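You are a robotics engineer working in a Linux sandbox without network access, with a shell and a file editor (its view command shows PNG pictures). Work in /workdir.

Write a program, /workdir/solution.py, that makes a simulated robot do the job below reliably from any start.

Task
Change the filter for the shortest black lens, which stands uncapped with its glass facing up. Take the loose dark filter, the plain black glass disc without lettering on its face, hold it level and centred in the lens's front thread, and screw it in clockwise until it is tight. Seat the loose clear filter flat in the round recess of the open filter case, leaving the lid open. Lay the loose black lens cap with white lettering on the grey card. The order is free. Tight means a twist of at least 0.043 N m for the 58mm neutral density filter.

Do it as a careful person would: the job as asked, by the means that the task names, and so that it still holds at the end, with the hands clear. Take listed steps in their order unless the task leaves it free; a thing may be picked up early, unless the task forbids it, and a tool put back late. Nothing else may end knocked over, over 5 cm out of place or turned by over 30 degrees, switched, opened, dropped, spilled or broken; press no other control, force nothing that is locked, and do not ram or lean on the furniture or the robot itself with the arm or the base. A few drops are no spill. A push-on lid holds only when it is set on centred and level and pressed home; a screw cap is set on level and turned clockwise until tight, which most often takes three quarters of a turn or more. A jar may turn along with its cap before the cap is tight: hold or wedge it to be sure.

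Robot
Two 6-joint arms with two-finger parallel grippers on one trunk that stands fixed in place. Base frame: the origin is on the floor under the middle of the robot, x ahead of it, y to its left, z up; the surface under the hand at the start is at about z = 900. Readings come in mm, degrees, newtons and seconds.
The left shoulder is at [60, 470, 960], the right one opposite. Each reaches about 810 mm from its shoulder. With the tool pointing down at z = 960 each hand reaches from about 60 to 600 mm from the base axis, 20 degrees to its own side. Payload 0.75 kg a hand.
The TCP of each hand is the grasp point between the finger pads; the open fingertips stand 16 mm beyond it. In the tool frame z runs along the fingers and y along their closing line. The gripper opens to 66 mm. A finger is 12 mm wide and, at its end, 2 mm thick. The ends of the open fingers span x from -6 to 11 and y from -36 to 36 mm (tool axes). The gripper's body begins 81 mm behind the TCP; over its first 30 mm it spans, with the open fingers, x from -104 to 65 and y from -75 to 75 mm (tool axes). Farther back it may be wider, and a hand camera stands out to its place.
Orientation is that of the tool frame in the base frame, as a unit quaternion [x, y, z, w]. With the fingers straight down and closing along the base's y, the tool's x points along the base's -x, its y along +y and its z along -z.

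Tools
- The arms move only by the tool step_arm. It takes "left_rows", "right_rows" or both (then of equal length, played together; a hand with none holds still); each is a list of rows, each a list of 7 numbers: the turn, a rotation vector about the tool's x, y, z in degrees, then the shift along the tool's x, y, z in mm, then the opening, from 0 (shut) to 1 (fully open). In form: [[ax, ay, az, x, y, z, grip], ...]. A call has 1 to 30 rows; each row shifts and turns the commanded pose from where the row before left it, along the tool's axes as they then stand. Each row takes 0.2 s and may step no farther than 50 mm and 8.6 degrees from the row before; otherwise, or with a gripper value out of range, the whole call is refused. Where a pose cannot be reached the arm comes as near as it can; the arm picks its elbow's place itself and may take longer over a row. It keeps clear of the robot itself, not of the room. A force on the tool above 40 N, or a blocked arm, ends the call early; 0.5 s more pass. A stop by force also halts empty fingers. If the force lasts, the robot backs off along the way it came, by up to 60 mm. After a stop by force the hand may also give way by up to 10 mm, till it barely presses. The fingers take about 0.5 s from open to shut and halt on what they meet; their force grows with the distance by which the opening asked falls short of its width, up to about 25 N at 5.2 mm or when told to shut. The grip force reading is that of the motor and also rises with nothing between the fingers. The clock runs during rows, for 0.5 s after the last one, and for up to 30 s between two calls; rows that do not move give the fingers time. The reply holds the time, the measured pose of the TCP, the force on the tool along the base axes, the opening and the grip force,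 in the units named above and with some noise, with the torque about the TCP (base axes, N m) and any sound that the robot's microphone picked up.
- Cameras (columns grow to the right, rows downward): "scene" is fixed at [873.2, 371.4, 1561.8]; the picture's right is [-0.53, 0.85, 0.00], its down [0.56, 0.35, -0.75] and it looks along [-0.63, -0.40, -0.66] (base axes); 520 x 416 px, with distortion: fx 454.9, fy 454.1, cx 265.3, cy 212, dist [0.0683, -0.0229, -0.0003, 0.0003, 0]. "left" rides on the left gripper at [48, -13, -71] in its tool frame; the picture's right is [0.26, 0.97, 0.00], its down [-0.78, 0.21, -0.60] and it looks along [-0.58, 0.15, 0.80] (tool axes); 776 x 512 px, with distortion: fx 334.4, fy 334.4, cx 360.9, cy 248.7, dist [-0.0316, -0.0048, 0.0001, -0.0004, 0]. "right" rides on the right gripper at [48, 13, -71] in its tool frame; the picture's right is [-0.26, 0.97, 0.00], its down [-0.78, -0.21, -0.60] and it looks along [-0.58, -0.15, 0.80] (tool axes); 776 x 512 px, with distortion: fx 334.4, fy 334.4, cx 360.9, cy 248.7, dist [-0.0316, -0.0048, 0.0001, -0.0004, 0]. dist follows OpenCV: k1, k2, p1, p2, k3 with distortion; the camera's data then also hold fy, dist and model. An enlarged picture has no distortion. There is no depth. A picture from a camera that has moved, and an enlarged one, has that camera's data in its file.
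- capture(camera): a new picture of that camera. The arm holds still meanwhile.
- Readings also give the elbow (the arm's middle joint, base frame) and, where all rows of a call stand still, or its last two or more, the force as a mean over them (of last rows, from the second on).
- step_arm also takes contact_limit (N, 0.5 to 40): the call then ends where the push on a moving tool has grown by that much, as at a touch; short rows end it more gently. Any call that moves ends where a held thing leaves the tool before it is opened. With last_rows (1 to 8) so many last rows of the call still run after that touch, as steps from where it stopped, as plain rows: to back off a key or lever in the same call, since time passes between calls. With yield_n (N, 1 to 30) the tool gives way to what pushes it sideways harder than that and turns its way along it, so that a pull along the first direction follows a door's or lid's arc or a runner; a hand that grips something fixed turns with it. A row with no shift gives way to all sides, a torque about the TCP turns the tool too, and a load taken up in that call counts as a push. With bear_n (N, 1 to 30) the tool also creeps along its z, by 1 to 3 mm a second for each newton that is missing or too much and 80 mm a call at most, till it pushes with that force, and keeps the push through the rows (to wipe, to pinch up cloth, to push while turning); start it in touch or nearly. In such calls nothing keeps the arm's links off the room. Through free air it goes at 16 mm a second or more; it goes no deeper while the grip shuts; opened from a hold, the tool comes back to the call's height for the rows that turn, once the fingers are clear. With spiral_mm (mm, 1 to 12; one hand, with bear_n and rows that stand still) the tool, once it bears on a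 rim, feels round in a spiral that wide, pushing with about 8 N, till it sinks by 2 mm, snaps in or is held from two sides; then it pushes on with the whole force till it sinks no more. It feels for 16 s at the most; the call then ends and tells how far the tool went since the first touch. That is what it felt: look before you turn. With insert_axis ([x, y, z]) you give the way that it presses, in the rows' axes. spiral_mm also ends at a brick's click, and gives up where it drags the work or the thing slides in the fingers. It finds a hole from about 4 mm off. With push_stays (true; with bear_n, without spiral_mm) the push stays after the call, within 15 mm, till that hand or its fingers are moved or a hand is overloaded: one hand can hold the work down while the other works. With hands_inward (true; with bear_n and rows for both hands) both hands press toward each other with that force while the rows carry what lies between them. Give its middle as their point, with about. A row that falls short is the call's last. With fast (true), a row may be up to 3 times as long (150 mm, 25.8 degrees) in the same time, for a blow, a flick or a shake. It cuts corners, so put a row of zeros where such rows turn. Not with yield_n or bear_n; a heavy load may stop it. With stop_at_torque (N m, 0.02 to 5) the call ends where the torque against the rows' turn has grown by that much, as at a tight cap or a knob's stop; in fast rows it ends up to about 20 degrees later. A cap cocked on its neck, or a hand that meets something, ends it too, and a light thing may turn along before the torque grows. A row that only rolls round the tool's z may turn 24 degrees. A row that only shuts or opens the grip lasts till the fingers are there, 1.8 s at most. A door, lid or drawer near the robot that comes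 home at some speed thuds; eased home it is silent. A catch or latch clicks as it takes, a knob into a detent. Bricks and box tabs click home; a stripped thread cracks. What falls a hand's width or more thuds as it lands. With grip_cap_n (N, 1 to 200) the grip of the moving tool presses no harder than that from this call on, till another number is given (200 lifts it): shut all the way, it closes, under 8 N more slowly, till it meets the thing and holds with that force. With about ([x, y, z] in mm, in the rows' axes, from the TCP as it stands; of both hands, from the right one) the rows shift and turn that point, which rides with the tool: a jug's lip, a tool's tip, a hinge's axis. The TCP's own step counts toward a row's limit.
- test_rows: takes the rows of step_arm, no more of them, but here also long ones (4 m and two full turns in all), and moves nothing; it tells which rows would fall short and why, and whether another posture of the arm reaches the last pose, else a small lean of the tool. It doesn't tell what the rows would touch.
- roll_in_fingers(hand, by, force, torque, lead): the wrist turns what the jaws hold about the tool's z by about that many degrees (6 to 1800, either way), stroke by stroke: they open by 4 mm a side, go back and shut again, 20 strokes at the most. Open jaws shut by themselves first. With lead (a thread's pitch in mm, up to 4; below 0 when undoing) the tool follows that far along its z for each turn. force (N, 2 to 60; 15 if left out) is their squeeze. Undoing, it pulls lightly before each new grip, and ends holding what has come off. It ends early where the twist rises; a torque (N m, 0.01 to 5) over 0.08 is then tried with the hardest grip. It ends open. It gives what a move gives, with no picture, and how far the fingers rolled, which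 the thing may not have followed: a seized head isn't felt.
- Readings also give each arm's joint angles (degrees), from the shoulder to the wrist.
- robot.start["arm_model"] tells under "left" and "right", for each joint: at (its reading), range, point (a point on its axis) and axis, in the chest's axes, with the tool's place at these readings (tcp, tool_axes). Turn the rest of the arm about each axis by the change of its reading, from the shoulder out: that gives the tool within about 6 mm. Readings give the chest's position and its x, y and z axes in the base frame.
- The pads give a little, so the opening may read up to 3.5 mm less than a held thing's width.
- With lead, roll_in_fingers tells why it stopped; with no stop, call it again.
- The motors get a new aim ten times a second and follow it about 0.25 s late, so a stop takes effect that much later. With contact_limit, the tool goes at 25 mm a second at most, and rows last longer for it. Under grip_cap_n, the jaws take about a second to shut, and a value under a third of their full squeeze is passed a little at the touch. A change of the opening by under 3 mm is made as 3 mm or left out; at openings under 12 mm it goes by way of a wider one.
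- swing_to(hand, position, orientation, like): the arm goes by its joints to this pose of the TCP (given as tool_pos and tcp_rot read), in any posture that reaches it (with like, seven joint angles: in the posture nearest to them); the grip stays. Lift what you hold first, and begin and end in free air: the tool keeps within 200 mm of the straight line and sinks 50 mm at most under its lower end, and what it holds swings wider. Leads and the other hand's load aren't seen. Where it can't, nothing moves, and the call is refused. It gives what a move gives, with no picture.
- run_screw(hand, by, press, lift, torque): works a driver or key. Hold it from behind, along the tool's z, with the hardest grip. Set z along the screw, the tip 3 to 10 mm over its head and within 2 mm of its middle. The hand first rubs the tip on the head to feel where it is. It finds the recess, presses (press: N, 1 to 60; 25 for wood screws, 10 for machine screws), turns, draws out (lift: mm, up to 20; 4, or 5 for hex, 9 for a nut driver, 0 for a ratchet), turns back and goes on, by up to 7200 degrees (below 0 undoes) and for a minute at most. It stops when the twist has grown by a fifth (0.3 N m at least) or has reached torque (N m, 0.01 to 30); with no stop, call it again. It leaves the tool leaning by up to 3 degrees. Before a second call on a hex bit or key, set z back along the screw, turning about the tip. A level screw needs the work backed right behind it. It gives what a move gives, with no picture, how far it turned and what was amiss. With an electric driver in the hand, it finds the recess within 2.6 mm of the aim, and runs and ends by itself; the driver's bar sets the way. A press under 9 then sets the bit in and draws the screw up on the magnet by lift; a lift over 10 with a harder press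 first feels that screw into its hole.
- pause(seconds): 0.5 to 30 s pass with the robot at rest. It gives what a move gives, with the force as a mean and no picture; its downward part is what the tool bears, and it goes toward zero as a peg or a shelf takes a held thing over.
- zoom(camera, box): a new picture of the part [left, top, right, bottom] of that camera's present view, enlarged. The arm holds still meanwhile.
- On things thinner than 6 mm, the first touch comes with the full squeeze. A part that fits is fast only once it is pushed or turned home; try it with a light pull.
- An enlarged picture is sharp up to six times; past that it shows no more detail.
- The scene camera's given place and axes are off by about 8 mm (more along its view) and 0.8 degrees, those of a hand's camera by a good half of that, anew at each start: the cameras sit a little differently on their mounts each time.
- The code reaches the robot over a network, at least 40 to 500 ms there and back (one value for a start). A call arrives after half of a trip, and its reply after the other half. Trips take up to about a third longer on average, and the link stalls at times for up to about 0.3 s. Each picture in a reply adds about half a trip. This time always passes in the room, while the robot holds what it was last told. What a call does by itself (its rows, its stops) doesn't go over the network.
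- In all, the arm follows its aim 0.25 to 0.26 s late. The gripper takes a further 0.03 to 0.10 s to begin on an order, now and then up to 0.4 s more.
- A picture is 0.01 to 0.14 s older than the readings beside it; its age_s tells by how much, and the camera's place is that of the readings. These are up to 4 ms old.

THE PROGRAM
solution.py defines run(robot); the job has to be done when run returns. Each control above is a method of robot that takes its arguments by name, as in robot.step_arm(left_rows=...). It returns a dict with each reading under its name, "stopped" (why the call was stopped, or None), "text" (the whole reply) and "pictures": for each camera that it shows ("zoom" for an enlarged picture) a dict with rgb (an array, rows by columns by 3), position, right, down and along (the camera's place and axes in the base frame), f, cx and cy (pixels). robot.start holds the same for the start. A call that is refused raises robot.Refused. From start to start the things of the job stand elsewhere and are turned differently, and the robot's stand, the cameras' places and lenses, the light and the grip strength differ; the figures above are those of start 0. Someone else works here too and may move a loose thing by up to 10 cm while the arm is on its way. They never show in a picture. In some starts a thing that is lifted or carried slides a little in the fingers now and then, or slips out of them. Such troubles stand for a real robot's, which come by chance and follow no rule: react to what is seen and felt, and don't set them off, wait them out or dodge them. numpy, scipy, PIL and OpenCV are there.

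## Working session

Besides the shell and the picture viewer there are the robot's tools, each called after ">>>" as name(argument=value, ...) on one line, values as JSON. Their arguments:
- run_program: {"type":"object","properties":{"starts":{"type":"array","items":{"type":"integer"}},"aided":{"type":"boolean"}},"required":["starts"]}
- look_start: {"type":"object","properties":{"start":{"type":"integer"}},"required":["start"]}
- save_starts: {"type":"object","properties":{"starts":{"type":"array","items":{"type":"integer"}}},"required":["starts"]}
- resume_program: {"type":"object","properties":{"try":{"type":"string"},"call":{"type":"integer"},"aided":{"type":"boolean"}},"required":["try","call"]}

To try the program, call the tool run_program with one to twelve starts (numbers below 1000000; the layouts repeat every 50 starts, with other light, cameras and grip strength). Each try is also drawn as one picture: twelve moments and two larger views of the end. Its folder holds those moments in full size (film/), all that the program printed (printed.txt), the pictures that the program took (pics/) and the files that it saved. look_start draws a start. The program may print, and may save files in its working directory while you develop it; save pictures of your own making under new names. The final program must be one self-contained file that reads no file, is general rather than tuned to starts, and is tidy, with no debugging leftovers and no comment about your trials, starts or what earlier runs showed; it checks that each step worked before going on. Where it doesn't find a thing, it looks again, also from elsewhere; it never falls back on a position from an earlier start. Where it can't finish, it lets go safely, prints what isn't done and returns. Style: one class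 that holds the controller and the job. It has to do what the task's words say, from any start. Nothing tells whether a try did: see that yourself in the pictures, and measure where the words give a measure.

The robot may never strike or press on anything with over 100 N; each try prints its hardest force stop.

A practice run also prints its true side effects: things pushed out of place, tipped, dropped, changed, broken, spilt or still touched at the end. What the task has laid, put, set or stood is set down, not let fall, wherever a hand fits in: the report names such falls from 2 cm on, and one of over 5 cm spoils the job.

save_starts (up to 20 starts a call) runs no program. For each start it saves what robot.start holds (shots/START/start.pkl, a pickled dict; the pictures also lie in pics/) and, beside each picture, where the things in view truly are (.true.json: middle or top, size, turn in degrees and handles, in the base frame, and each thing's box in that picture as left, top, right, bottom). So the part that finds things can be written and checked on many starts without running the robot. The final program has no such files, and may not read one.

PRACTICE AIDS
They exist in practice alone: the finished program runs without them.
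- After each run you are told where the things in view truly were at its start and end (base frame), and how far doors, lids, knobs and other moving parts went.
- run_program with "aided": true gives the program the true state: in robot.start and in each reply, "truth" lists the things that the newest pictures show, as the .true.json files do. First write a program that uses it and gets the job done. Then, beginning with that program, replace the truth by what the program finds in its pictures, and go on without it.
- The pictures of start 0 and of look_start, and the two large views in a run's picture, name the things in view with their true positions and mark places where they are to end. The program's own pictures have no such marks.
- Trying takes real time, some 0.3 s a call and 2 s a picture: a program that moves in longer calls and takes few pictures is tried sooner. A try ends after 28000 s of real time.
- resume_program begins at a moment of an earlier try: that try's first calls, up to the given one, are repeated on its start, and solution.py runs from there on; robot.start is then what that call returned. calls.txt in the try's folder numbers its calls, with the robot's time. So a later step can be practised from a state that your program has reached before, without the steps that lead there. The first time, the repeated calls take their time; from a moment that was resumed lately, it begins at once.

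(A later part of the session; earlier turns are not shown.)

```bash
cd /workdir && cat dev/p3.py | head -520
```

```text
class Setback(Exception):
    """A step didn't go as it should."""


class FilterChange:
    """Moves the arms and does the job."""

    def __init__(self, robot):
        self.robot, self.readings = robot, {}
        self.places = {}                     # where the things on the table were last seen
        self.origins = {}                    # where each disc was picked up
        self.wood = np.zeros(MIDDLE.shape[:2], bool)      # where the table's top has been seen
        self.lens = on_table((0, 0))         # the lens's foot, as last measured from close by
        self.lens_seen_by = None             # the arm that took that look, if it found the lens
        self.screwed = 0.0                   # how far the dark filter has been turned since it was set on
        self.slid = False                    # whether the lens has been slid nearer
        self.arms = [new_arm(name, robot.start) for name in SIDE]
        self.note(robot.start)

    # ------------------------------------------------------------------------------------- moving

    def note(self, reply):
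        self.readings.update(reply)
        for arm in self.arms:
            arm.q = refine(arm, np.array(self.readings[arm.name + "_joint angles"])[JOINTS],
                           self.readings[arm.name + "_tool_pos"],
                           Rotation.from_quat(self.readings[arm.name + "_tcp_rot"]).as_matrix())
        return reply

    def command(self, arm, aim):
        """Give the joints an absolute command near where they stand; tells why they stopped, if they did."""
        position, axes, _ = forward(arm, aim)
        reply = self.note(self.robot.swing_to(hand=arm.name, position=position.tolist(),
                                              orientation=Rotation.from_matrix(axes).as_quat().tolist(),
                                              like=self.readings[arm.name + "_joint angles"]))
        arm.aim = None if reply["stopped"] else aim
        return reply["stopped"]

    def rest(self, arm, push=0.0, roll=0.0):
        """Put the command in the middle of the joints' friction, where nothing creeps, or push and twist from there."""
        if self.command(arm, arm.q + lead(arm, arm.q) + push * PRESS + roll * arm.spin * np.eye(6)[5]):
            raise Setback(f"the {arm.name} arm doesn't come to rest")

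    def play(self, arm, rows, **options):
        """Run rows of six numbers with the arm's present opening; tells why they stopped, if they did."""
        rows = [[*map(float, row), arm.grip] for row in rows]
        for first in range(0, len(rows), 30):
            reply = self.note(self.robot.step_arm(**{arm.name + "_rows": rows[first:first + 30]}, **options))
            if reply["stopped"]:
                arm.aim = None
                return reply["stopped"]
        return None

    def move(self, arm, position, axes, pace):
        """Go straight to a true pose; tells the way each joint last turned, or None if the move was stopped."""
        if arm.aim is None:
            self.rest(arm)
        arm.parked = False
        path, ways = straight_path(arm, position, axes, pace)
        aims = path + lead(arm, path, ways)
        if np.linalg.norm(position - tool_pose(arm, arm.q)[0]) < 4 and np.abs(path[-1] - arm.q).max() < 3:
            stopped = self.command(arm, aims[-1])
        else:
            poses = [forward(arm, aim) for aim in (arm.aim, *aims)]
            arm.aim = aims[-1]
            stopped = self.play(arm, [row for ends in zip(poses, poses[1:]) for row in rows_between(*ends)] + [np.zeros(6)])
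        if arm.held and not self.holds(arm):
            raise Setback(f"the {arm.held.name} has slipped out")
        return None if stopped else ways[-1]

    def reach(self, arm, tip, axes, within=5.0, pace=25.0, upright=1.4):
        """Bring the fingertips within some mm of a point, or upright times that in height, correcting as needed.

        The less exact the pose has to be, the farther it keeps from the arm's full stretch, where
        friction reads as a force large enough to stop a move.
        """
        position, axes = leaning(arm, tip, axes, np.clip(5 * within, STRETCH, 25))

        def miss_by():
            now, facing = tips(arm)
            return max(np.linalg.norm((now - tip)[:2]), abs(now[2] - tip[2]) / upright,
                       0.7 * np.linalg.norm(turned(facing @ axes.T)))

        trim, hindered = arm.trim, 0
        for attempt in range(30):
            ways = self.move(arm, position, axes, pace)
            if ways is not None:
                learn_lead(arm, ways)
                if miss_by() < within * max(1, attempt / 12):
                    self.rest(arm)
                    if miss_by() < 1.2 * within * max(1, attempt / 12):
                        return
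            hindered = hindered + 1 if ways is None or miss_by() > within + 1.5 else 0
            if hindered > 4:
                break
        arm.trim = trim
        raise Setback("the hand doesn't come to its place")

    def rise(self, arm, height=CRUISE):
        tip, axes = tips(arm)
        if tip[2] < TABLE + height - 10:
            self.reach(arm, on_table(tip, height), axes, pace=15.0)

    def park(self, arm):
        if not arm.parked:
            self.rise(arm)
            self.reach(arm, on_table((250, 470 * SIDE[arm.name]), 210), attitude(0), within=15.0)
            arm.parked = True

    def travel(self, arm, spot, axes, height=CRUISE):
        """Go over a spot, high above all things and with the other arm out of the way; a load goes round the lens."""
        self.park(self.arms[arm is self.arms[0]])
        self.rise(arm)
        if arm.held and "lens" in self.places:
            for corner in way_round(tips(arm)[0], spot, self.places["lens"].spot):
                self.reach(arm, on_table(corner, height), attitude(bearing(arm, corner), arm.held.lean), within=15.0)
        self.reach(arm, on_table(spot, height), axes)

    def roll(self, arm, by, pace, **options):
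        """Turn the hand clockwise about its own axis; tells how far it went."""
        start, count = arm.q[5], int(abs(by) / pace) + 1
        arm.aim = arm.aim + np.eye(6)[5] * by * arm.spin
        self.play(arm, [[0, 0, by / count, 0, 0, 0]] * count, **options)
        return arm.spin * (arm.q[5] - start)

    def twist(self, arm):
        """The torque that works against a clockwise roll, the wrist's own friction included."""
        return -Rotation.from_quat(self.readings[arm.name + "_tcp_rot"]).inv().apply(self.readings[arm.name + "_moment"])[2]

    def gap(self, arm):
        return self.readings[arm.name + "_finger_gap"]

    def holds(self, arm):
        """Whether the shut fingers stand a disc's width apart."""
        return arm.grip == 0 and 54.5 < self.gap(arm) < 63.5

    def shut(self, arm):
        arm.grip = 0.0
        self.play(arm, np.zeros((7, 6)), grip_cap_n=SQUEEZE)
        if not self.holds(arm):
            raise Setback("the fingers didn't close on the disc")

    def release(self, arm):
        arm.grip, arm.held = 1.0, None
        self.play(arm, np.zeros((4, 6)))

    # ------------------------------------------------------------------------------------ looking

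    def remember(self, found, eye, axes):
        """Note where things are, and tell which; nothing is taken to have jumped farther than someone would move it."""
        noted = {}
        for name, fit in found.items():
            spot = on_plane(eye, axes, fit.centre)
            if name not in self.places or np.linalg.norm(spot - self.places[name].spot) < 140:
                noted[name], self.places[name] = fit, placed(spot, axes @ fit.axes)
        return noted

    def snap(self, arm, box=None):
        """A picture by a hand's camera, or of a part of its view; it is taken again if the arm was still settling."""
        for _ in range(3):
            reply = self.robot.zoom(camera=arm.name, box=box) if box else self.robot.capture(camera=arm.name)
            pic = picture(reply["pictures"]["zoom" if box else arm.name])
            position, axes, _ = forward(arm, arm.q)
            if abs((position + axes @ arm.eye - pic.eye)[2]) < 0.8:
                break
            self.note(self.robot.pause(seconds=0.5))
        return pic

    def close_up(self, arm, centre, size):
        """An enlarged picture of what lies within size mm of a point in the camera's frame."""
        whole = arm.camera.size
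        half = min(size * arm.camera.f[0] / centre[2] / whole[1], 0.49) * whole
        middle = np.clip(pixels(arm.camera, centre), half, whole - half)
        return self.snap(arm, np.append(middle - half, middle + half).astype(int).tolist())

    def look(self, arm, wanted=None):
        """Find the things in view; a wanted disc that has been carried may also have fallen on one of them."""
        pic = self.snap(arm)
        hide_fingers(pic, *camera_mount(arm))
        eye, axes = camera_pose(arm, arm.q)
        found = self.remember(detect(pic, eye, axes, 450, 1 if arm.calibrated else 4), eye, axes)
        if wanted in self.origins and wanted not in found:
            fit = find_fallen(pic, eye, axes, wanted, self.places[wanted].spot, found)
            if fit:
                found[wanted], self.places[wanted] = fit, placed(eye + axes @ fit.centre, axes @ fit.axes)
        if arm.calibrated:
            self.wood |= sample(pic.yellow, pixels(pic, (MIDDLE - eye) @ axes)) > 0.5 * np.nanpercentile(pic.yellow, 85)
        return found

    def look_out(self, arm, lookout):
        x, y, yaw = lookout
        self.travel(arm, (x, y * SIDE[arm.name]), attitude(yaw * SIDE[arm.name]), 190)
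        self.look(arm)

    def look_at_scene(self, raw, names):
        pic = picture(raw)
        found = detect(pic, pic.eye, pic.axes, 1500, 1)
        self.remember({name: found[name] for name in names if name in found}, pic.eye, pic.axes)

    def spot_of(self, name):
        """Where a thing was last seen; if that isn't known, both hands and the scene camera search."""
        for arm in sorted(self.arms, key=lambda arm: arm.parked):
            for lookout in LOOKOUTS:
                if name not in self.places:
                    self.look_out(arm, lookout)
        if name not in self.places:
            for arm in self.arms:
                self.park(arm)
            self.look_at_scene(self.robot.capture(camera="scene")["pictures"]["scene"], [name])
        if name not in self.places:
            raise Setback(f"the {name} isn't to be found")
        return self.places[name].spot

    def taken(self, name):
        """Whether a disc has been picked up and not been seen on the table since."""
        return name in self.origins and name not in self.places

    def locate(self, arm, name):
        """Look at a thing from above, if need be from two more sides, and tell where it is now."""
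        spot = self.spot_of(name)
        for swing, short, height in ((0, 0, CRUISE), (25, 70, 160), (-70, 40, 140)):
            yaw = bearing(arm, spot) + swing
            self.travel(arm, spot - (short + RIMS[name].radius) * heading(yaw), attitude(yaw), height)
            if name in self.look(arm, name):
                return self.places[name].spot
        del self.places[name]
        raise Setback(f"the {name} is no longer where it was")

    def visit(self, name):
        """Locate a thing with the arm that proves to be nearest to it; tells that arm and the spot."""
        arm = None
        for _ in range(2):
            spot = self.spot_of(name)
            nearest = min(self.arms, key=lambda arm: distance(arm, spot))
            if nearest is not arm:
                arm, spot = nearest, self.locate(nearest, name)
        return arm, spot

    def measure(self, arm, shape, spot, frame, slack, least, pic=None, **doubts):
        """Fit a shape that is thought to stand at a spot; least is the share of its outline that has to show."""
        if pic is None:
            eye, axes = camera_pose(arm, arm.q)
            pic = self.close_up(arm, (spot + UP * shape.height - eye) @ axes, shape.radius + slack + 6)
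        eye, axes = camera_pose(arm, arm.q)
        fit = fit_outline(pic, shape, (spot - eye) @ axes, axes.T @ frame, slack, **doubts)
        if fit is None or fit.share < least:
            raise Setback("a thing isn't where it was expected")
        fit.pic, fit.up = pic, axes @ fit.axes[:, 2]
        fit.spot = eye + axes @ fit.centre + shape.height * (fit.up - frame[:, 2])
        return fit

    def survey(self, arm):
        """Calibrate an arm on its own fingertips and on two things that it sees from several sides."""
        marks, seen = [], []
        for lookout in LOOKOUTS:
            self.look_out(arm, lookout)
            marks = [name for name in ("dark", "clear", "case", "cap")
                     if name in self.places and distance(arm, self.places[name].spot) < 610]
            if len(marks) > 1:
                break
        for mark, swing, lean, short, height in VIEWS * 2 * bool(marks):
            if len(seen) >= len(VIEWS) and arm.fingers:
                break
            name = marks[mark % len(marks)]
            spot = self.places[name].spot
            yaw = bearing(arm, spot) + swing
            self.travel(arm, spot - short * heading(yaw), attitude(yaw, lean), height)
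            if not arm.fingers:
                eye, gaze = camera_mount(arm)
                arm.fingers = fit_fingers(self.close_up(arm, ([3, 0, 8] - eye) @ gaze, 38), eye, gaze, 12)
            rough = self.look(arm).get(name)
            if rough:
                pic = self.close_up(arm, rough.centre, RIMS[name].radius + 12)
                fit = fit_outline(pic, RIMS[name], rough.centre, rough.axes, 2.5)
                if fit and fit.share > 0.65:
                    seen.append(SimpleNamespace(name=name, q=arm.q, fit=fit))
        if len(seen) < 4 or not arm.fingers:
            raise Setback(f"the {arm.name} hand saw too little to calibrate itself")
        calibrate(arm, seen)
        self.look_out(arm, LOOKOUTS[0])

    # ----------------------------------------------------------------------------------- planning

    def room(self, points, ignored):
        """How far points are from each thing that is in the way; the case's lid may lie on either side."""
        things = {name: (place.spot, *BULK[name]) for name, place in self.places.items() if name not in ignored}
        for side in (-1, 1) if "case" in things else ():
            things["lid", side] = (things["case"][0] + 78 * side * heading(self.places["case"].yaw), 50, 11)
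        return {name: np.maximum(np.linalg.norm((points - spot)[:, :2], axis=1) - radius, points[:, 2] - TABLE - height).min()
                for name, (spot, radius, height) in things.items()}

    def way_in(self, arm, name, spot, lean, target=None, up=UP):
        """The attitude with this lean that leaves most room to hold a disc at a spot; None if there is none.

        The fingers close along the level line of a disc that lies aslant, and from corner to corner of the case.
        """
        options = []
        for swing in range(-150, 151, 15):
            axes = attitude(bearing(arm, spot) + swing, lean)
            position = gripping(name, spot, axes) - TIP * axes[:, 2]
            room = self.room(position + HAND @ axes.T, (name, target, "card"))
            cost = sum(max(25 - gap, 0) ** 2 for gap in room.values()) + 0.1 * abs(swing) + (250 * axes[:, 1] @ up) ** 2
            if target == "case":
                cost += 150 * np.cos(np.radians(2 * (bearing(arm, spot) + swing - self.places["case"].yaw))) ** 2
            if room.get("lens", 99) > 6:
                options.append((cost, position, axes))
        for _, position, axes in sorted(options, key=lambda option: option[0]):
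            if joints_for(arm, position + 8 * UP, axes, spare=22) is not None:
                return axes
        return None

    def ways(self, name, spot, target=None):
        """The arms and leans with which a disc can be held at a spot, the most upright first."""
        ways = [(arm, lean) for lean in LEANS for arm in sorted(self.arms, key=lambda arm: distance(arm, spot))
                if self.way_in(arm, name, spot, lean, target) is not None]
        if not ways:
            raise Setback(f"no hand can hold the {name} there")
        return [(arm, lean) for arm, lean in ways if lean <= ways[0][1] + 8]

    def bare_spot(self, name, givers, takers):
        """A roomy spot on the table where one of the givers can lay a disc for one of the takers, and that giver."""
        bare = cv2.erode(self.wood.astype(np.uint8), cv2.getStructuringElement(cv2.MORPH_ELLIPSE, (9, 9)), borderValue=0)
        rooms = [(min(self.room(spot[None], (name,)).values(), default=99), spot) for spot in MIDDLE[bare > 0]]
        spots = [spot for room, spot in sorted(rooms, key=lambda r: 0.02 * abs(r[1][1]) - min(r[0], 70)) if room > 36]

        def suits(spot, arm, lean):
            axes = attitude(bearing(arm, spot), lean)
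            return (joints_for(arm, spot - TIP * axes[:, 2] + 12 * UP, axes, spare=22) is not None
                    and self.way_in(arm, name, spot, lean) is not None)

        for taker in takers:
            for giver in givers:
                for spot in spots:
                    if suits(spot, *giver) and suits(spot, *taker):
                        return spot, giver
        raise Setback(f"there is no free place for the {name}")

    # ----------------------------------------------------------------------------------- handling

    def grasp(self, arm, name, spot, axes, lean):
        """Close the fingers on a disc that has just been measured."""
        self.reach(arm, gripping(name, spot, axes), axes, within=0.7, pace=5.0, upright=1.0)
        self.shut(arm)
        tip, axes = tips(arm)
        arm.held = SimpleNamespace(name=name, lean=lean, foot=(spot - tip) @ axes, frame=axes.T)

    def pick(self, arm, name, lean):
        spot, slant = self.locate(arm, name), self.places[name].slant
        axes = self.way_in(arm, name, spot, lean, up=slant[:, 2])
        if axes is None:
            raise Setback(f"the {name} is out of this hand's reach")
        self.travel(arm, spot, axes)
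        self.reach(arm, gripping(name, spot, axes) + UP * (HOVER + 4), axes, within=2.0, pace=15.0)
        fit = self.measure(arm, RIMS[name], spot, slant, 5 if spot[2] == TABLE else 3, 0.45, tilt=1.0)
        if face_of(fit.pic, fit) not in (name, None):
            del self.places[name]
            raise Setback(f"this is not the {name}")
        self.grasp(arm, name, fit.spot, axes, lean)
        self.origins[name] = fit.spot
        del self.places[name]
        width = self.gap(arm)
        self.rise(arm, 30)
        self.check_hold(arm)
        if self.gap(arm) > width - SLID:
            self.rise(arm)
        if self.gap(arm) <= width - SLID:
            raise Setback(f"the {name} has slid to the ends of the fingers")

    def fetch(self, name, takers):
        """Get a disc into the first hand of these (arm, lean) that can take it; if none can, lay it nearer first."""
        for _ in range(2):
            spot = self.spot_of(name)
            for arm, lean in takers:
                if self.way_in(arm, name, spot, lean) is not None:
                    self.pick(arm, name, lean)
                    return arm, lean
            between, (arm, lean) = self.bare_spot(name, self.ways(name, spot), takers)
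            self.pick(arm, name, lean)
            self.set_down(arm, between)
        raise Setback(f"the {name} doesn't come within reach")

    def check_hold(self, arm, pic=None):
        """Measure how a disc sits in the fingers."""
        tip, axes = tips(arm)
        held = arm.held
        fit = self.measure(arm, RIMS[held.name], tip + axes @ held.foot, axes @ held.frame, 6, 0.45, pic)
        held.foot = (fit.spot - tip) @ axes
        tilt = np.degrees(np.linalg.norm(np.cross(fit.up @ axes, held.frame[:, 2])))
        if tilt > (9 if held.name == "cap" else 4):
            raise Setback(f"the {held.name} has tipped in the fingers")

    def carry(self, arm, spot, axes, within, pace=5.0, upright=1.4):
        """Bring the foot of the held disc to a spot."""
        self.reach(arm, spot - axes @ arm.held.foot, axes, within, pace, upright)

    def set_down(self, arm, spot):
        """Lay the held disc on the table or the card."""
        name, (tip, axes) = arm.held.name, tips(arm)
        if np.linalg.norm((tip - spot)[:2]) > 45:
            axes = self.way_in(arm, name, spot, arm.held.lean)
            if axes is None:
                raise Setback(f"there is no way to lay the {name} down")
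            self.travel(arm, spot, axes)
        self.carry(arm, spot + UP * 12, axes, 2.5, pace=15.0)
        self.carry(arm, spot + UP * 2, axes, 2.0, pace=3.0)
        self.release(arm)
        self.places[name] = placed(on_table(spot))
        self.rise(arm)

    def lower(self, arm):
        """Let the hand sink where it is, till what it holds is borne by something."""
        for _ in range(30):
            height = tips(arm)[0][2]
            self.rest(arm, push=1.6)
            if height - tips(arm)[0][2] < 1.0:
                return

    def recover(self):
        """After a setback, lay what a hand holds on the table, go up with open fingers, and look for what has fallen."""
        for arm in self.arms:
            if arm.held and self.holds(arm):
                spot, way = self.origins[arm.held.name], [(arm, arm.held.lean)]
                try:
                    self.set_down(arm, spot if spot[2] < TABLE + 1.5 else self.bare_spot(arm.held.name, way, way)[0])
                except Setback:
                    if self.holds(arm):
                        self.lower(arm)
            lost, arm.held = arm.held, None
            if arm.grip < 1:
                if self.gap(arm) < 50:
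                    self.rise(arm)
                self.rest(arm)
                self.release(arm)
            self.rise(arm)
            if lost:
                self.places[lost.name] = placed(on_table(tips(arm)[0]))
                self.locate(arm, lost.name)

    # ------------------------------------------------------------------------ the cap and the case

    def calibrate_arms(self):
        for arm in self.arms:
            if not arm.calibrated:
                self.survey(arm)

    def lay_cap(self):
        top = self.visit("card")[1] + UP * RIMS["card"].height
        for _ in range(4):
            arm, _ = self.fetch("cap", self.ways("cap", top))
            self.set_down(arm, top)
            top = self.locate(arm, "card") + UP * RIMS["card"].height
            offset = (self.locate(arm, "cap") - top) @ turn([0, 0, self.places["card"].yaw])
            if (np.abs(offset[:2]) < RIMS["card"].half - 32).all():
                return
        raise Setback("the cap doesn't lie wholly on the card")

    def measure_case(self, arm, spot, least):
        """The middle of the recess's floor, and the picture that shows it."""
        fit = self.measure(arm, RIMS["case"], spot, turn([0, 0, self.places["case"].yaw]), 5, least, tilt=0.5, rise=1.0)
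        return fit.spot + RECESS, fit.pic

    def inspect_case(self, arm, spot):
        """How far the clear filter lies off the middle of the recess, from each of two sides that it is seen from."""
        offsets = []
        for swing in (60, -60):
            self.travel(arm, spot, attitude(bearing(arm, spot) + swing))
            floor, pic = self.measure_case(arm, spot, 0.5)
            foot = find_glass(pic, *camera_pose(arm, arm.q), "clear", floor, 0.0)
            if foot is not None:
                offsets.append(foot - floor)
        return offsets

    def set_in_case(self, arm, spot, axes, allowance):
        """Set the held filter into the recess, allowing for how far it is apt to land off its aim."""
        self.carry(arm, spot + UP * 13, axes, 1.2, pace=10.0)
        floor, pic = self.measure_case(arm, spot, 0.4)
        tip, facing = tips(arm)
        foot = find_glass(pic, *camera_pose(arm, arm.q), "clear", tip + facing @ arm.held.foot - UP, 3.0, fallen=False)
        if foot is None:
            raise Setback("the clear filter has shifted in the fingers")
        arm.held.foot = (foot - tip) @ facing
        self.carry(arm, floor - allowance + UP * 5, axes, 0.8, upright=2.0)
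        self.carry(arm, floor - allowance + UP * max(1.4, 4.0 - arm.held.foot[2]), axes, 0.4, upright=2.0)
        self.release(arm)

    def seat_clear(self):
        spot = self.visit("case")[1]
        takers = self.ways("clear", spot + RECESS, "case")
        (arm, lean), allowance = takers[0], np.zeros(3)
        for times_set in range(6):
            offsets = self.inspect_case(arm, spot) if self.taken("clear") else []
            if times_set and offsets and np.linalg.norm(offsets, axis=1).max() < PLAY:
                return
            if not offsets:
                arm, lean = self.fetch("clear", takers)
            offset = np.mean(offsets or [np.zeros(3)], 0)
            slope = 0.1 * offset / max(np.linalg.norm(offset), 6)      # off the middle, it rides up on the recess's edge
            axes = self.way_in(arm, "clear", spot + RECESS, lean, "case", UP - slope)
            if axes is None:
                raise Setback("there is no way into the case")
            self.travel(arm, spot, axes)
            if offsets:
                allowance += np.clip(0.5 * offset, -0.6, 0.6) * bool(times_set)
                self.reach(arm, spot + UP * 28, axes, within=2.0, pace=15.0)
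                floor = self.measure_case(arm, spot, 0.4)[0]
                self.grasp(arm, "clear", floor + offset + UP * (0.7 + 25 * np.linalg.norm(slope)), axes, lean)
            self.set_in_case(arm, spot, axes, allowance)
        raise Setback("the clear filter doesn't sink into the recess")

    # ----------------------------------------------------------------------------------- the lens

    def hover_over_lens(self, arm, way=1):
        """Go just above the lens, with the wrist wound up for a stroke clockwise (way 1) or back; tells that attitude."""
        mouth, ahead = self.lens + MOUTH, bearing(arm, self.lens)
        q = joints_for(arm, *leaning(arm, mouth, attitude(ahead), STRETCH))
        axes = attitude(ahead + way * STROKE / 2 + arm.spin * q[5])
        self.rise(arm, MOUTH[2] + HOVER + 4)
        self.reach(arm, mouth + UP * (HOVER + 2), axes, within=2.0, pace=10.0, upright=2.0)
```

```bash
cd /workdir && sed -n 520,660p dev/p3.py
```

```text
        self.reach(arm, mouth + UP * (HOVER + 2), axes, within=2.0, pace=10.0, upright=2.0)
        return axes

    def measure_lens(self, arm, bare=False):
        """Measure where the lens stands, and its height if the dark filter hides no part of it; tells the picture."""
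        slack, least, doubt = (4, 0.7, 1.0) if bare else (6, 0.36, 0.02)
        self.lens_seen_by = None
        fit = self.measure(arm, RIMS["lens"], self.lens, np.eye(3), slack, least, tilt=doubt, rise=doubt)
        self.lens, self.lens_seen_by = fit.spot, arm
        self.places["lens"].spot = on_table(self.lens)
        return fit.pic

    def inspect_dark(self, arm):
        """From the lens's mouth to the foot of the dark filter; None if that isn't on the lens."""
        pic = self.measure_lens(arm)
        foot = find_glass(pic, *camera_pose(arm, arm.q), "dark", self.lens + MOUTH - UP, 2.5)
        return None if foot is None else foot - self.lens - MOUTH

    def grip_dark(self, arm, offset, axes):
        self.reach(arm, self.lens + MOUTH + np.append(offset[:2], 2.7), axes, within=0.9, pace=3.0, upright=1.0)
        self.shut(arm)

    def run_in(self, arm):
        """Turn the gripped filter by a stroke, and let go; a lens that stands far off is slid nearer by its filter."""
        self.rest(arm, PUSH)
        self.screwed += self.roll(arm, min(STROKE, THREAD - self.screwed), 11.5, stop_at_torque=0.06)
        self.rest(arm)
        excess = distance(arm, self.lens) - EASY_REACH
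        offset = self.inspect_dark(arm) if excess > 8 and not self.slid else None
        if offset is not None and offset[2] < -0.4:
            self.slid = True
            tip, axes = tips(arm)
            self.reach(arm, tip - min(excess, 30) * heading(bearing(arm, tip)), axes, within=2.5, pace=4.0)
            self.rest(arm, PUSH)
            self.rest(arm)
            self.lens[:2] += (tips(arm)[0] - tip)[:2]
        self.release(arm)

    def tighten(self, arm):
        """Turn the gripped filter bit by bit, and let go; tells whether it has stood the twist that counts as tight.

        Fingertips that come near the lens's rim might turn the lens itself, so their twist doesn't count.
        """
        firm = 0
        for step in range(int(STROKE / 10)):
            if step % 6 == 0:
                self.rest(arm, PUSH + np.clip((self.screwed - THREAD - 40) / 300, 0, 0.6), roll=0.5)
            self.screwed += self.roll(arm, 10, 4.0)
            if (tips(arm)[0] - self.lens - MOUTH)[2] < 0.9:
                break
            firm = firm + 1 if self.twist(arm) > TIGHT else 0
            if firm == 3:
                break
        self.rest(arm, roll=0.6)
        self.release(arm)
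        return firm == 3

    def set_on_lens(self, arm):
        """Set the held filter level and centred on the lens's thread, and give it its first stroke."""
        axes, self.screwed = self.hover_over_lens(arm), 0.0
        self.check_hold(arm, self.measure_lens(arm))
        self.carry(arm, self.lens + MOUTH + UP * 7, axes, 1.2, upright=2.0)
        self.carry(arm, self.lens + MOUTH + UP * 1.5, axes, 0.7, upright=2.4)
        arm.held = None
        self.run_in(arm)

    def take_off_lens(self, arm, offset):
        """Undo a filter that hasn't caught the thread as it should, and keep it in the hand."""
        for left in np.arange(1.1 * min(self.screwed, THREAD + 60), 0, -STROKE):
            self.grip_dark(arm, offset, self.hover_over_lens(arm, -1))
            self.rest(arm, PUSH)
            self.roll(arm, -min(left, STROKE), 11.5)
            self.rest(arm)
            self.release(arm)
        self.grip_dark(arm, offset, self.hover_over_lens(arm))
        tip, axes = tips(arm)
        arm.held = SimpleNamespace(name="dark", lean=0, foot=np.array([0, 0, (tip - self.lens - MOUTH)[2]]), frame=axes.T)

    def screw_in_dark(self):
        arm, tight = self.lens_seen_by, False
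        if arm:
            self.travel(arm, self.lens, attitude(bearing(arm, self.lens)))
        else:
            arm, spot = self.visit("lens")
            self.lens[:2] = spot[:2]
        for _ in range(12):
            axes = self.hover_over_lens(arm)
            offset = self.inspect_dark(arm) if self.taken("dark") else None
            felt_tight, tight = tight, False
            if offset is None:
                self.measure_lens(arm, bare=True)
                self.fetch("dark", [(arm, 0)])
                self.travel(arm, self.lens, attitude(bearing(arm, self.lens)))
                self.set_on_lens(arm)
            elif np.linalg.norm(offset[:2]) > 1.2 or (offset[2] > -0.8 and (felt_tight or self.screwed > 2 * THREAD)):
                self.take_off_lens(arm, offset)
                self.set_on_lens(arm)
            elif felt_tight:
                return
            elif self.screwed < THREAD - 50:
                self.grip_dark(arm, offset, axes)
                self.run_in(arm)
            else:
                self.grip_dark(arm, offset, axes)
                tight = self.tighten(arm)
        raise Setback("the dark filter doesn't get tight")

    # ------------------------------------------------------------------------------------ the job

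    def clear_away(self):
        for arm in self.arms:
            self.park(arm)

    def run(self):
        self.look_at_scene(self.robot.start["pictures"]["scene"], ("lens", "case", "card"))
        for task, step in (("calibrate the arms", self.calibrate_arms), ("lay the cap on the card", self.lay_cap),
                           ("seat the clear filter in the case", self.seat_clear),
                           ("screw in the dark filter", self.screw_in_dark), ("take the hands away", self.clear_away)):
            for _ in range(8):
                try:
                    self.recover()
                    step()
                    break
                except (Setback, self.robot.Refused, np.linalg.LinAlgError) as setback:
                    print(f"Trying to {task}: {setback}")
            else:
                print(f"Not done: {task}")


def run(robot):
    FilterChange(robot).run()
```

```bash
cd /workdir && cat dev/p1.py
```

```text
"""Change a lens filter with two soft arms.

Each arm first calibrates itself against the things on the table, since its readings are some
degrees off. From then on it measures every part close up, beside its own fingertips, just before
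it acts on it, and looks again afterwards. Lengths are in mm and angles in degrees.
"""
from types import SimpleNamespace

import cv2
import numpy as np
from scipy.optimize import least_squares
from scipy.spatial.transform import Rotation

TABLE = 900.0
UP = np.array([0.0, 0.0, 1.0])
JOINTS = [0, 1, 3, 4, 5, 6]                  # the readings list one joint that doesn't move
SIDE = {"left": 1, "right": -1}
ZONE = np.array([[225.0, -520.0], [720.0, 560.0]])      # the part of the table that is searched
MIDDLE = np.stack(np.broadcast_arrays(*np.ogrid[200:561:10, -320:321:10], TABLE), -1)      # where both hands reach
TIP = 15.6                                   # from the TCP to the fingertips
STRETCH = 3.0                                # what is left of an arm's reach, and of a joint's range
# Usual errors of an arm: its joints' zeros, the turn and shift of its base, those of its camera.
ERROR_SIZES = np.array([1.0, 1.0, 1.0, 3.0, 3.0, 3.0, 0.3, 0.3, 0.3, 5.0, 5.0, 5.0, 4.0, 4.0, 4.0, 0.4, 0.4, 0.4])
FLOOR = np.diag([0.15, 0.15, 0.15, 0.3, 0.3]) ** 2      # what no sighting is better than
# By how much the command has to lead each joint as it turns backward and forward, and per mm of the arm's reach.
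LAG = np.array([[-0.16, -0.05, -0.85, -0.15, -0.3, -0.3], [0.16, 1.0, 0.15, 0.15, 0.3, 0.3]])
LAG_PER_MM = np.outer([-0.005, -0.0026], [0, 1, 0, 0, 0, 0])
PRESS = np.array([0, 1.25, 0.45, 0, 0, 0])   # the further lead with which the tool pushes straight down
GAMMA = 1.6                                  # from a pixel's value to its light
STILL = np.array([0.03, 0.04, 0.06, 0.07, 0.07, 0.3])      # a joint this near its goal is left alone

CRUISE = 105.0                               # the fingertips' height over the table between places
BERTH = 75.0                                 # a disc that falls this far from the lens's axis misses it
HOVER = 18.0                                 # their height over a thing that is being measured
# A held disc's foot: along the tool's x (the dark one is to spin on its axis), and under the fingertips.
GRIPS = {"dark": (0.3, 3.0), "clear": (3.5, 2.9), "cap": (4.5, 3.0)}
SQUEEZE = 22.0                               # N
SLID = 1.3                                   # the fingers close by this much on a disc that is about to leave them
LEANS = range(0, 41, 4)
LOOKOUTS = [(260, 160, 0), (270, 350, 0), (420, 150, -20), (380, 260, -110), (400, 160, 110)]      # x, y, yaw
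# Calibration views: which of two things, yaw from the arm's bearing, lean, distance short of it, height.
VIEWS = [(0, 0, 0, 0, 105), (0, 120, 0, 10, 105), (0, -120, 0, 10, 105), (0, 0, 15, 0, 105), (0, -30, 0, 50, 170),
         (1, -70, 0, 0, 105), (1, 70, 0, 30, 105)]
BULK = {"dark": (31, 7), "clear": (31, 7), "cap": (31, 8), "lens": (41, 64), "case": (52, 7), "card": (78, 2)}
RECESS = np.array([0.0, 0.0, 3.0])           # from the case's foot to the floor of its recess
PLAY = 0.85                                  # farther off the middle, a filter rests on the recess's edge
MOUTH = np.array([0.0, 0.0, 63.0])           # from the lens's foot to its thread
STROKE = 330.0                               # what the wrist can roll in one go
THREAD = 700.0                               # how far the dark filter runs freely; it sinks 1.5 mm on the way
TIGHT = 0.11                                 # N m: the 0.043 asked for, the wrist's friction and the reading's noise
PUSH = 1.3                                   # holds the lens fast on the table, yet the filter doesn't slide in the pads
EASY_REACH = 520.0                           # farther from its shoulder, an upright hand keeps its height badly


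# ---------------------------------------------------------------------------------------- geometry

def unit(v):
    return v / np.linalg.norm(v, axis=-1, keepdims=True)


def turn(vector):
    """Rotation matrix of a rotation vector."""
    return Rotation.from_rotvec(np.asarray(vector, float), degrees=True).as_matrix()


def turned(matrix):
    """Rotation vector of a rotation matrix."""
    return Rotation.from_matrix(matrix).as_rotvec(degrees=True)


def heading(yaw):
    return np.array([np.cos(np.radians(yaw)), np.sin(np.radians(yaw)), 0.0])


def attitude(yaw, lean=0.0):
    """Tool axes with the fingers down, leaning about their closing line toward the heading yaw."""
    return turn([0, 0, yaw]) @ turn([0, -lean, 0]) @ np.diag([-1.0, 1.0, -1.0])


def on_table(xy, height=0.0):
    return np.array([xy[0], xy[1], TABLE + height])


def placed(spot, frame=np.eye(3)):
    """Where a thing lies and how it is turned; a slant too small to be told from none is left out."""
    slant = np.degrees(np.cross(UP, frame[:, 2]))
    return SimpleNamespace(spot=spot, yaw=np.degrees(np.arctan2(frame[1, 0], frame[0, 0])),
                           slant=turn(slant * (np.linalg.norm(slant) > 3)))


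def way_round(start, end, obstacle):
    """The corners by which the way between two spots keeps clear of an obstacle, unless it begins or ends there."""
    ahead, aside = (end - start)[:2], (obstacle - start)[:2]
    share = aside @ ahead / (ahead @ ahead + 1)
    off = share * ahead - aside
    if np.linalg.norm(off) < BERTH and 0 < share < 1 and min(np.linalg.norm(aside), np.linalg.norm(ahead - aside)) > 30:
        return [obstacle[:2] + 1.25 * BERTH * unit(off + 1e-6)]
    return []


def solid(profile, half=(0.0, 0.0)):
    """A stack of (radius, height) rings, or of rectangles if half their sides are given."""
    profile = np.array(profile, float)
    rings = [profile[:1]] + [np.linspace(a, b, int(abs(b[1] - a[1]) / 2.6) + 2)[1:]
                             for a, b in zip(profile, profile[1:])]
    return SimpleNamespace(rings=np.vstack(rings), half=np.array(half),
                           radius=profile[:, 0].max() + np.hypot(*half), height=profile[:, 1].max())


# Seen from above, a wall mirrors the table and only the top rim shows; seen aslant, the whole body does.
RIMS = {
    "clear": solid([(30.0, 7.0)]),
    "dark": solid([(30.0, 7.0)]),
    "cap": solid([(30.15, 3.0), (30.15, 7.0), (29.1, 8.0)]),
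    "lens": solid([(34.66, 60.6), (33.1, 63.0)]),
    "case": solid([(0.0, 3.0)], half=(33.5, 37.0)),
    "card": solid([(0.0, 2.0)], half=(65.0, 50.0)),
}
BODIES = {
    "dark": solid([(29.0, 0.0), (30.0, 2.0), (30.0, 7.0)]),
    "lens": solid([(33.0, 0.0), (33.4, 14.0), (36.5, 25.0), (36.5, 54.3), (34.7, 60.5), (33.1, 63.0)]),
}
# The edge of a filter's glass: its radius as it appears, its height, and whether the ring is the lighter side.
GLASS = {"dark": (26.3, 5.0, 1), "clear": (26.4, 5.0, -1)}
# The three straight edges that outline the end of the open finger on the tool's +y side.
FINGER_EDGES = np.array([[[0.04, 33.0, 15.60], [6.82, 33.0, 15.54]],
                         [[-2.12, 33.19, 13.61], [-9.20, 35.13, -6.39]],
                         [[8.68, 36.57, 13.53], [11.10, 41.71, 1.53]]])
FINGER = np.array([(x, y, TIP - back) for back in range(0, 96, 6)
                   for x in (-2 - 0.35 * back, 9 + 0.2 * back) for y in (33, 36 + 0.43 * back)])
HAND = np.vstack([FINGER, FINGER * [1, -1, 1], [(64, y, -58) for y in range(-36, 37, 18)],
                  [(x, y, -81) for x in range(-104, 66, 24) for y in range(-75, 76, 25)]])


# ---------------------------------------------------------------------------------------- pictures

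def picture(raw):
    """A picture with its camera's data; wood is bright in "warm" even where it lies in shadow."""
    rgb = cv2.GaussianBlur(raw["rgb"].astype(np.float32), (0, 0), 0.6)
    axes = np.array([raw["right"], raw["down"], raw["along"]]).T
    return SimpleNamespace(
        eye=np.array(raw["position"], float), axes=Rotation.from_matrix(axes).as_matrix(),
        f=np.array([raw["f"], raw.get("fy", raw["f"])]), c=np.array([raw["cx"], raw["cy"]]),
        k=np.array(raw.get("dist", [0.0, 0.0])), size=np.array(rgb.shape[1::-1]),
        grey=rgb @ np.float32([0.5, 0.4, 0.1]), warm=np.maximum(rgb @ np.float32([1.9, 0.0, -1.62]), 0) + 10,
        yellow=(rgb[..., 0] - rgb[..., 2]) / (rgb[..., 0] + rgb[..., 2] + 30))


def pixels(pic, points):
    """Pixels of points given in the camera's frame."""
    x = np.clip(points[..., :2] / np.maximum(points[..., 2:], 1.0), -1.6, 1.6)
    r2 = (x ** 2).sum(-1, keepdims=True)
    return x * (1 + pic.k[0] * r2 + pic.k[1] * r2 ** 2) * pic.f + pic.c


def rays(pic, uv):
    """Rays through pixels, in the camera's frame."""
    x = bent = (uv - pic.c) / pic.f
    for _ in range(6):
        r2 = (x ** 2).sum(-1, keepdims=True)
        x = bent / (1 + pic.k[0] * r2 + pic.k[1] * r2 ** 2)
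    return np.concatenate([x, np.ones_like(x[..., :1])], -1)


def sample(image, uv):
    """Values at a two-dimensional array of pixels; NaN outside the image."""
    uv = uv.astype(np.float32)
    return cv2.remap(image, uv[..., 0], uv[..., 1], cv2.INTER_LINEAR, borderValue=np.nan)


def hide_fingers(pic, eye, axes):
    """Blank the open fingers in the picture of a camera that sits at eye in the tool frame."""
    for side in (1, -1):
        hull = cv2.convexHull(pixels(pic, (FINGER[:48] * [1, side, 1] - eye) @ axes).astype(np.int32))
        for image in (pic.grey, pic.warm, pic.yellow):
            cv2.fillConvexPoly(image, hull, np.nan)


def edge_marks(pic, points, along, outward):
    """Pixel, direction and outward normal of edge points given in the camera's frame."""
    uv = pixels(pic, points)
    tangent = unit(pixels(pic, points + 0.1 * along) - uv + 1e-9)
    normal = tangent[:, ::-1] * [1, -1]
    flip = np.sign(((pixels(pic, points + 0.1 * outward) - uv) * normal).sum(1))
    return uv, tangent, normal * flip[:, None]


def find_edges(image, marks, reach):
    """The strongest step from dark to light within reach pixels of each mark."""
    uv, tangent, normal = marks
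    reach = round(reach)
    steps = np.arange(-reach - 4, reach + 4.1, 0.5)
    line = uv[:, None] + normal[:, None] * steps[:, None]
    values = np.mean([sample(image, line + k * tangent[:, None]) for k in (-1.2, 0, 1.2)], 0)
    log = np.log(values + 25)
    rise = np.nan_to_num(log[:, 8:] - log[:, :-8])[:, 4:-4]
    best = rise.argmax(1) + 8
    light = np.take_along_axis(values, best[:, None] + np.arange(-7, 8), 1) ** GAMMA
    low = np.minimum.accumulate(light[:, ::-1], 1)[:, ::-1]
    share = (low - low[:, :1]) / (low[:, -1:] - low[:, :1] + 1e-6)
    place = steps[best] + 3.75 - 0.5 * share.sum(1)
    return uv + normal * place[:, None], (rise.max(1) > 0.3) & np.isfinite(place)


def miss(shape, centre, axes, directions):
    """By how much rays from the camera pass outside the outline of a shape."""
    eye, d = -centre @ axes, directions @ axes
    xy = eye[:2] + ((shape.rings[:, 1] - eye[2]) / d[:, 2:])[..., None] * d[:, None, :2]
    over = np.abs(xy) - shape.half
    return (np.hypot(*np.maximum(over, 0).T).T + np.minimum(over.max(-1), 0) - shape.rings[:, 0]).min(1)


def outline(pic, shape, centre, axes, count=96):
    """Marks along the outline of a shape that stands at centre, in the camera's frame."""
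    angle = (np.arange(count) + 0.5) * 2 * np.pi / count
    out = np.stack([np.cos(angle), np.sin(angle), 0 * angle], 1)
    base = 0 * out
    if shape.half.any():
        base = out / np.abs(out).max(1, keepdims=True)
        out = np.trunc(base * 1.000001)
        base = base * np.append(shape.half, 0)
    rings = base[:, None] + out[:, None] * shape.rings[:, :1] + UP * shape.rings[:, 1:]
    rings = centre + rings @ axes.T
    outermost = np.abs(miss(shape, centre, axes, rings.reshape(-1, 3))).reshape(count, -1).argmin(1)
    return edge_marks(pic, rings[np.arange(count), outermost], np.cross(UP, out) @ axes.T, out @ axes.T)


def fit_outline(pic, shape, centre, axes, slack, tilt=4.0, rise=100.0):
    """Fit a shape to its outline, from a guess that is good to slack mm, tilt degrees and rise mm of height.

    Returns its pose in the camera's frame, the share of the outline that was seen, and the
    covariance of the position and the tilt.
    """
    scale = np.linalg.norm(centre + axes[:, 2] * shape.height) / pic.f[0]
    reach, x = max(slack / scale, 3.0), np.zeros(6)
    stiff = 2 / np.array([100, 100, rise, tilt, tilt, 10])
    for reach in np.append(np.geomspace(reach, 3.0, int(np.log(reach / 3) / 0.7 + 1.5)), 3.0):
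        marks = outline(pic, shape, centre + axes @ x[:3], axes @ turn(x[3:]))
        (uv, found), (other, also) = [find_edges(image, marks, reach) for image in (pic.warm, pic.grey)]
        uv, found = np.where(found[:, None], uv, other), found | also
        if found.sum() < 20:
            return None
        seen, noise = rays(pic, uv[found]), max(0.25 * reach * scale, 0.12)

        def misses(y):
            return miss(shape, centre + axes @ y[:3], axes @ turn(y[3:]), seen) / noise

        fit = least_squares(lambda y: np.append(soften(misses(y)), stiff * y), x,
                            method="lm", max_nfev=60, xtol=1e-4, ftol=1e-4)
        x = fit.x
    good = np.abs(misses(x)) < 1.6
    rows, centre = fit.jac[:-6][good], centre + axes @ x[:3]
    rows[:, :3] = rows[:, :3] @ axes.T
    cover = np.linalg.inv(rows.T @ rows * 0.6 + np.diag([0.01, 0.01, 0.01, 0.003, 0.003, 0.01]))[:5, :5]
    cover[:3, :3] += np.outer(centre, centre) * (0.001 + 0.3 * scale / shape.radius) ** 2
    return SimpleNamespace(centre=centre, axes=axes @ turn(x[3:]), share=good.sum() / len(found), cover=cover)


def soften(residuals):
    """Residuals whose squares add up to the Cauchy loss, so that stray ones count little."""
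    return np.sign(residuals) * np.sqrt(np.log1p(residuals ** 2))


def find_glass(pic, eye, axes, name, spot, rise, fallen=True):
    """The foot of a filter that lies near a spot and up to rise mm higher or lower, by the edge of its glass, or None.

    If no sharp edge is near, a rough one is sought farther off, where a fallen filter would lie askew.
    """
    radius, height, sign = GLASS[name]
    log, out = np.log(pic.grey + 15), np.array([heading(a) for a in range(0, 360, 5)])
    ray = spot + UP * height - eye

    def search(middle, span, step, depths, width):
        across = np.arange(-span, span + 0.01, step)
        feet = middle + np.stack(np.meshgrid(across, across, depths), -1).reshape(-1, 3) @ [[1, 0, 0], [0, 1, 0], ray / ray[2]]
        inner, outer = [sample(log, pixels(pic, (feet[:, None] + UP * height + r * out - eye) @ axes))
                        for r in (radius - width / 2, radius + width / 2)]
        votes = np.clip(np.nan_to_num(2 * sign * (outer - inner)), -0.4, 1).mean(1)
        return feet[votes > votes.max() - 0.01].mean(0), votes.max()

    foot, _ = search(spot, 6.0, 0.25, np.unique([-0.7 * rise, 0, 0.7 * rise]), 0.9)
    foot, vote = search(foot, 0.6, 0.1, np.arange(-rise, rise + 0.01, 0.1) + (spot - foot)[2], 0.9)
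    if vote > 0.5:
        return foot
    foot, vote = search(spot, 28.0, 0.7, [0], 1.8)
    return foot if fallen and vote > 0.6 and np.linalg.norm(foot - spot) > 2 else None


def propose(pic, eye, axes, far):
    """Rough places (shape's name, xy, yaw) of what looks like a thing of the job from this pose."""
    cell = 2.0
    low, high = np.maximum(ZONE[0] - 70, eye[:2] - far), np.minimum(ZONE[1] + 70, eye[:2] + far)
    grid = np.stack(np.meshgrid(*[np.arange(a, b, cell) for a, b in zip(low, high)]), -1)
    uv = pixels(pic, (np.dstack([grid, np.full(grid.shape[:2], TABLE)]) - eye) @ axes)
    log, yellow = np.log(sample(pic.grey, uv) + 25), sample(pic.yellow, uv)
    darkest = cv2.erode(np.nan_to_num(log, nan=9.0), cv2.getStructuringElement(cv2.MORPH_ELLIPSE, (5, 5)))
    log = np.nan_to_num(log)
    spots = grid[::2, ::2]
    usable = (log[::2, ::2] > 0) & ((spots > ZONE[0]) & (spots < ZONE[1])).all(-1)
    usable &= np.linalg.norm(spots - eye[:2], axis=-1) < far - 60
    if not usable.any():
        return []
    ways = np.array([heading(a)[:2] for a in range(0, 360, 15)])
    proposals = []

    def peaks(score, least):
        score = score * usable
        for _ in range(4):
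            i = np.unravel_index(score.argmax(), score.shape)
            if score[i] < least:
                break
            yield i
            score = score * (np.linalg.norm(spots - spots[i], axis=-1) > 40)

    def step(light, dark):
        return np.clip(sample(log, (light - low) / cell) - sample(darkest, (dark - low) / cell), 0, 0.7) / 0.7

    for name, rings in (("dark", [(30, 4)]), ("case", [(31, 4)]), ("lens", [(35, 60)]),
                        ("lens", [(33, 0), (37, 25), (37, 54), (33, 63)])):
        radius, height = np.array(rings, float).T
        grow = (eye[2] - TABLE) / (eye[2] - TABLE - height)
        offset = spots[usable] - eye[:2]
        ring = ((offset @ ways.T)[..., None] * grow + radius * grow).argmax(-1)
        rim = eye[:2] + grow[ring, None] * (offset[:, None] + radius[ring, None] * ways)
        if name == "case":
            votes = np.minimum(step(rim - 7 * ways, rim + 2 * ways), step(rim - 18 * ways, rim + 2 * ways))
        else:
            votes = step(rim + 6 * ways, rim - 2 * ways)
        score = np.zeros(usable.shape, np.float32)
        score[usable] = np.nan_to_num(votes).mean(1)
        for i in peaks(cv2.blur(score, (3, 3)) * 0.5 + score * 0.5, 0.6):
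            around = np.nan_to_num(sample(log, (spots[i] + 42 * ways[None] - low) / cell))[0]
            yaw = np.angle(around @ (ways @ [1, 1j]) ** 4, deg=True) / 4
            proposals += [(name, spots[i], yaw + extra) for extra in ((0, 90) if name == "case" else (0,))]

    wood = np.nan_to_num(yellow) > 0.5 * np.nanpercentile(yellow, 85)
    plain = ~wood & (log > np.percentile(log[wood], 50) - 0.85) if wood.any() else wood
    box = np.stack(np.meshgrid(*[np.arange(-100.0, 101, 2 * cell)] * 2), -1)
    scores = []
    for yaw in range(0, 180, 15):
        out = (np.abs(box @ turn([0, 0, yaw])[:2, :2]) - RIMS["card"].half).max(-1)
        shares = [cv2.filter2D(mask[::2, ::2].astype(np.float32), -1, part / part.sum(), borderType=cv2.BORDER_CONSTANT)
                  for mask, part in ((plain, (out < -3) & (out > -20)), (wood, (out > 3) & (out < 15)))]
        scores.append(shares[0] * shares[1])
    return proposals + [("card", spots[i], 15.0 * np.argmax(scores, 0)[i]) for i in peaks(np.max(scores, 0), 0.4)]


def face_of(pic, fit):
    """Which of the three discs this is, by its face; None if it is none of them or can't be told."""
    xy = np.stack(np.meshgrid(*[np.arange(-38.0, 38.1, 0.5)] * 2), -1)
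    uv = pixels(pic, fit.centre + np.dstack([xy, np.full(xy.shape[:2], 6.0)]) @ fit.axes.T)
    grey, yellow, radius = sample(pic.grey, uv), sample(pic.yellow, uv), np.linalg.norm(xy, axis=-1)
    inside, around = radius < 20, (radius > 35) & np.isfinite(grey)
    if np.isnan(grey[inside]).any() or not around.any():
        return None
    ground = np.percentile(grey[around], 70)
    bright = np.mean(grey[inside] > 0.55 * ground)
    if bright > 0.35:
        return "clear" if bright > 0.75 and np.median(yellow[inside]) > 0.6 * np.median(yellow[around]) else None
    grey = cv2.GaussianBlur(np.nan_to_num(grey), (0, 0), 1.2)
    strokes = cv2.morphologyEx(grey, cv2.MORPH_TOPHAT, np.ones((19, 19))) / ground
    strokes = cv2.blur(strokes, (7, 7))
    run = np.arange(-15.0, 15.1)[:, None]
    lines = np.array([run * heading(a)[:2] + side * heading(a + 90)[:2] for a in range(0, 180, 6) for side in range(-4, 5, 2)])
    lettering = np.percentile(sample(strokes, 2 * lines + 76), 20, axis=1).max()
    return "cap" if lettering > 0.06 else "dark" if lettering < 0.04 else None


def detect(pic, eye, axes, far, doubt):
    """The things of the job in a picture taken from a pose that is known to doubt degrees."""
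    found = {}
    for kind, xy, yaw in propose(pic, eye, axes, far):
        centre = (on_table(xy) - eye) @ axes
        distance = np.linalg.norm(centre)
        steep = eye[2] - TABLE > 0.75 * distance
        for shape in [BODIES.get(kind, RIMS[kind])] + [RIMS[kind]] * bool(steep and kind in BODIES):
            fit = fit_outline(pic, shape, centre, axes.T @ turn([0, 0, yaw]), 14 if kind == "card" else 8, doubt + 1)
            if fit is None or fit.share < (0.6 if kind == "card" else 0.68):
                continue
            if abs((eye + axes @ fit.centre)[2] - TABLE) > 6 + distance * (0.03 + 0.02 * doubt):
                continue
            name = face_of(pic, fit) if kind == "dark" else kind
            if name and (name not in found or fit.share > found[name].share):
                found[name] = fit
    return found


def find_fallen(pic, eye, axes, name, spot, others):
    """A disc near a spot that lies on or against other things, so that less of its rim shows, or None."""
    fits = [fit_outline(pic, RIMS[name], (on_table(xy, 4) - eye) @ axes, axes.T, 3, 8)
            for kind, xy, _ in propose(pic, eye, axes, 280) if kind == "dark" and np.linalg.norm(xy - spot[:2]) < 90]
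    fits = [fit for fit in fits if fit and fit.share > 0.55 and abs((eye + axes @ fit.centre)[2] - TABLE - 4) < 6.5
            and all(np.linalg.norm((axes @ (fit.centre - other.centre))[:2]) > 5 for other in others.values())
            and face_of(pic, fit) in (name, None)]
    return max(fits, key=lambda fit: fit.share, default=None)


def fit_fingers(pic, eye, axes, slack):
    """Edges of the open fingertips, as pairs (edge's ends in the tool frame, rays), or None.

    The camera is guessed to sit at eye with these axes in the tool frame, to within slack mm.
    """
    edges = np.vstack([FINGER_EDGES, FINGER_EDGES * [1, -1, 1]])
    ends = np.repeat(edges, 12, 0)
    along = ends[:, 1] - ends[:, 0]
    points = ends[:, 0] + along * np.tile(np.linspace(0, 1, 12), 6)[:, None]
    outward = points - np.array([1.0, 0.0, 8.0]) - [0, 34, 0] * np.sign(points)

    def marks(x):
        at, to = eye + x[:3], turn(x[3:]) @ axes
        return edge_marks(pic, (points - at) @ to, unit(along) @ to, unit(outward) @ to)

    def misses(x):
        planes = unit(np.cross(ends[found, 0] - eye - x[:3], along[found]))
        return (seen @ (turn(x[3:]) @ axes).T * planes).sum(1) * pic.f[0]

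    x = np.zeros(6)
    uv, tangent, normal = marks(x)
    span = np.arange(-1, 1.001, 0.02) * slack * pic.f[0] / 100
    shifts = np.stack(np.meshgrid(span, span), -1).reshape(-1, 1, 2)
    log = np.log(pic.grey + 25)
    votes = np.clip(np.nan_to_num(sample(log, uv + shifts + 5 * normal) - sample(log, uv + shifts - 5 * normal)), -0.7, 0.7)
    uv = uv + np.repeat([shifts[half.mean(1).argmax(), 0] for half in np.hsplit(votes, 2)], 36, 0)
    for reach in (12, 6, 3):
        uv, found = find_edges(pic.grey, (uv, tangent, normal), reach)
        if found.sum() < 66:
            return None
        seen = unit(rays(pic, uv[found]))
        x = least_squares(lambda y: np.append(soften(misses(y) * 4 / reach), y[3:]), x, method="lm").x
        uv, tangent, normal = marks(x)
    good = np.abs(misses(x)) < 1.2
    return (ends[found][good], seen[good]) if good.sum() >= 62 else None
```

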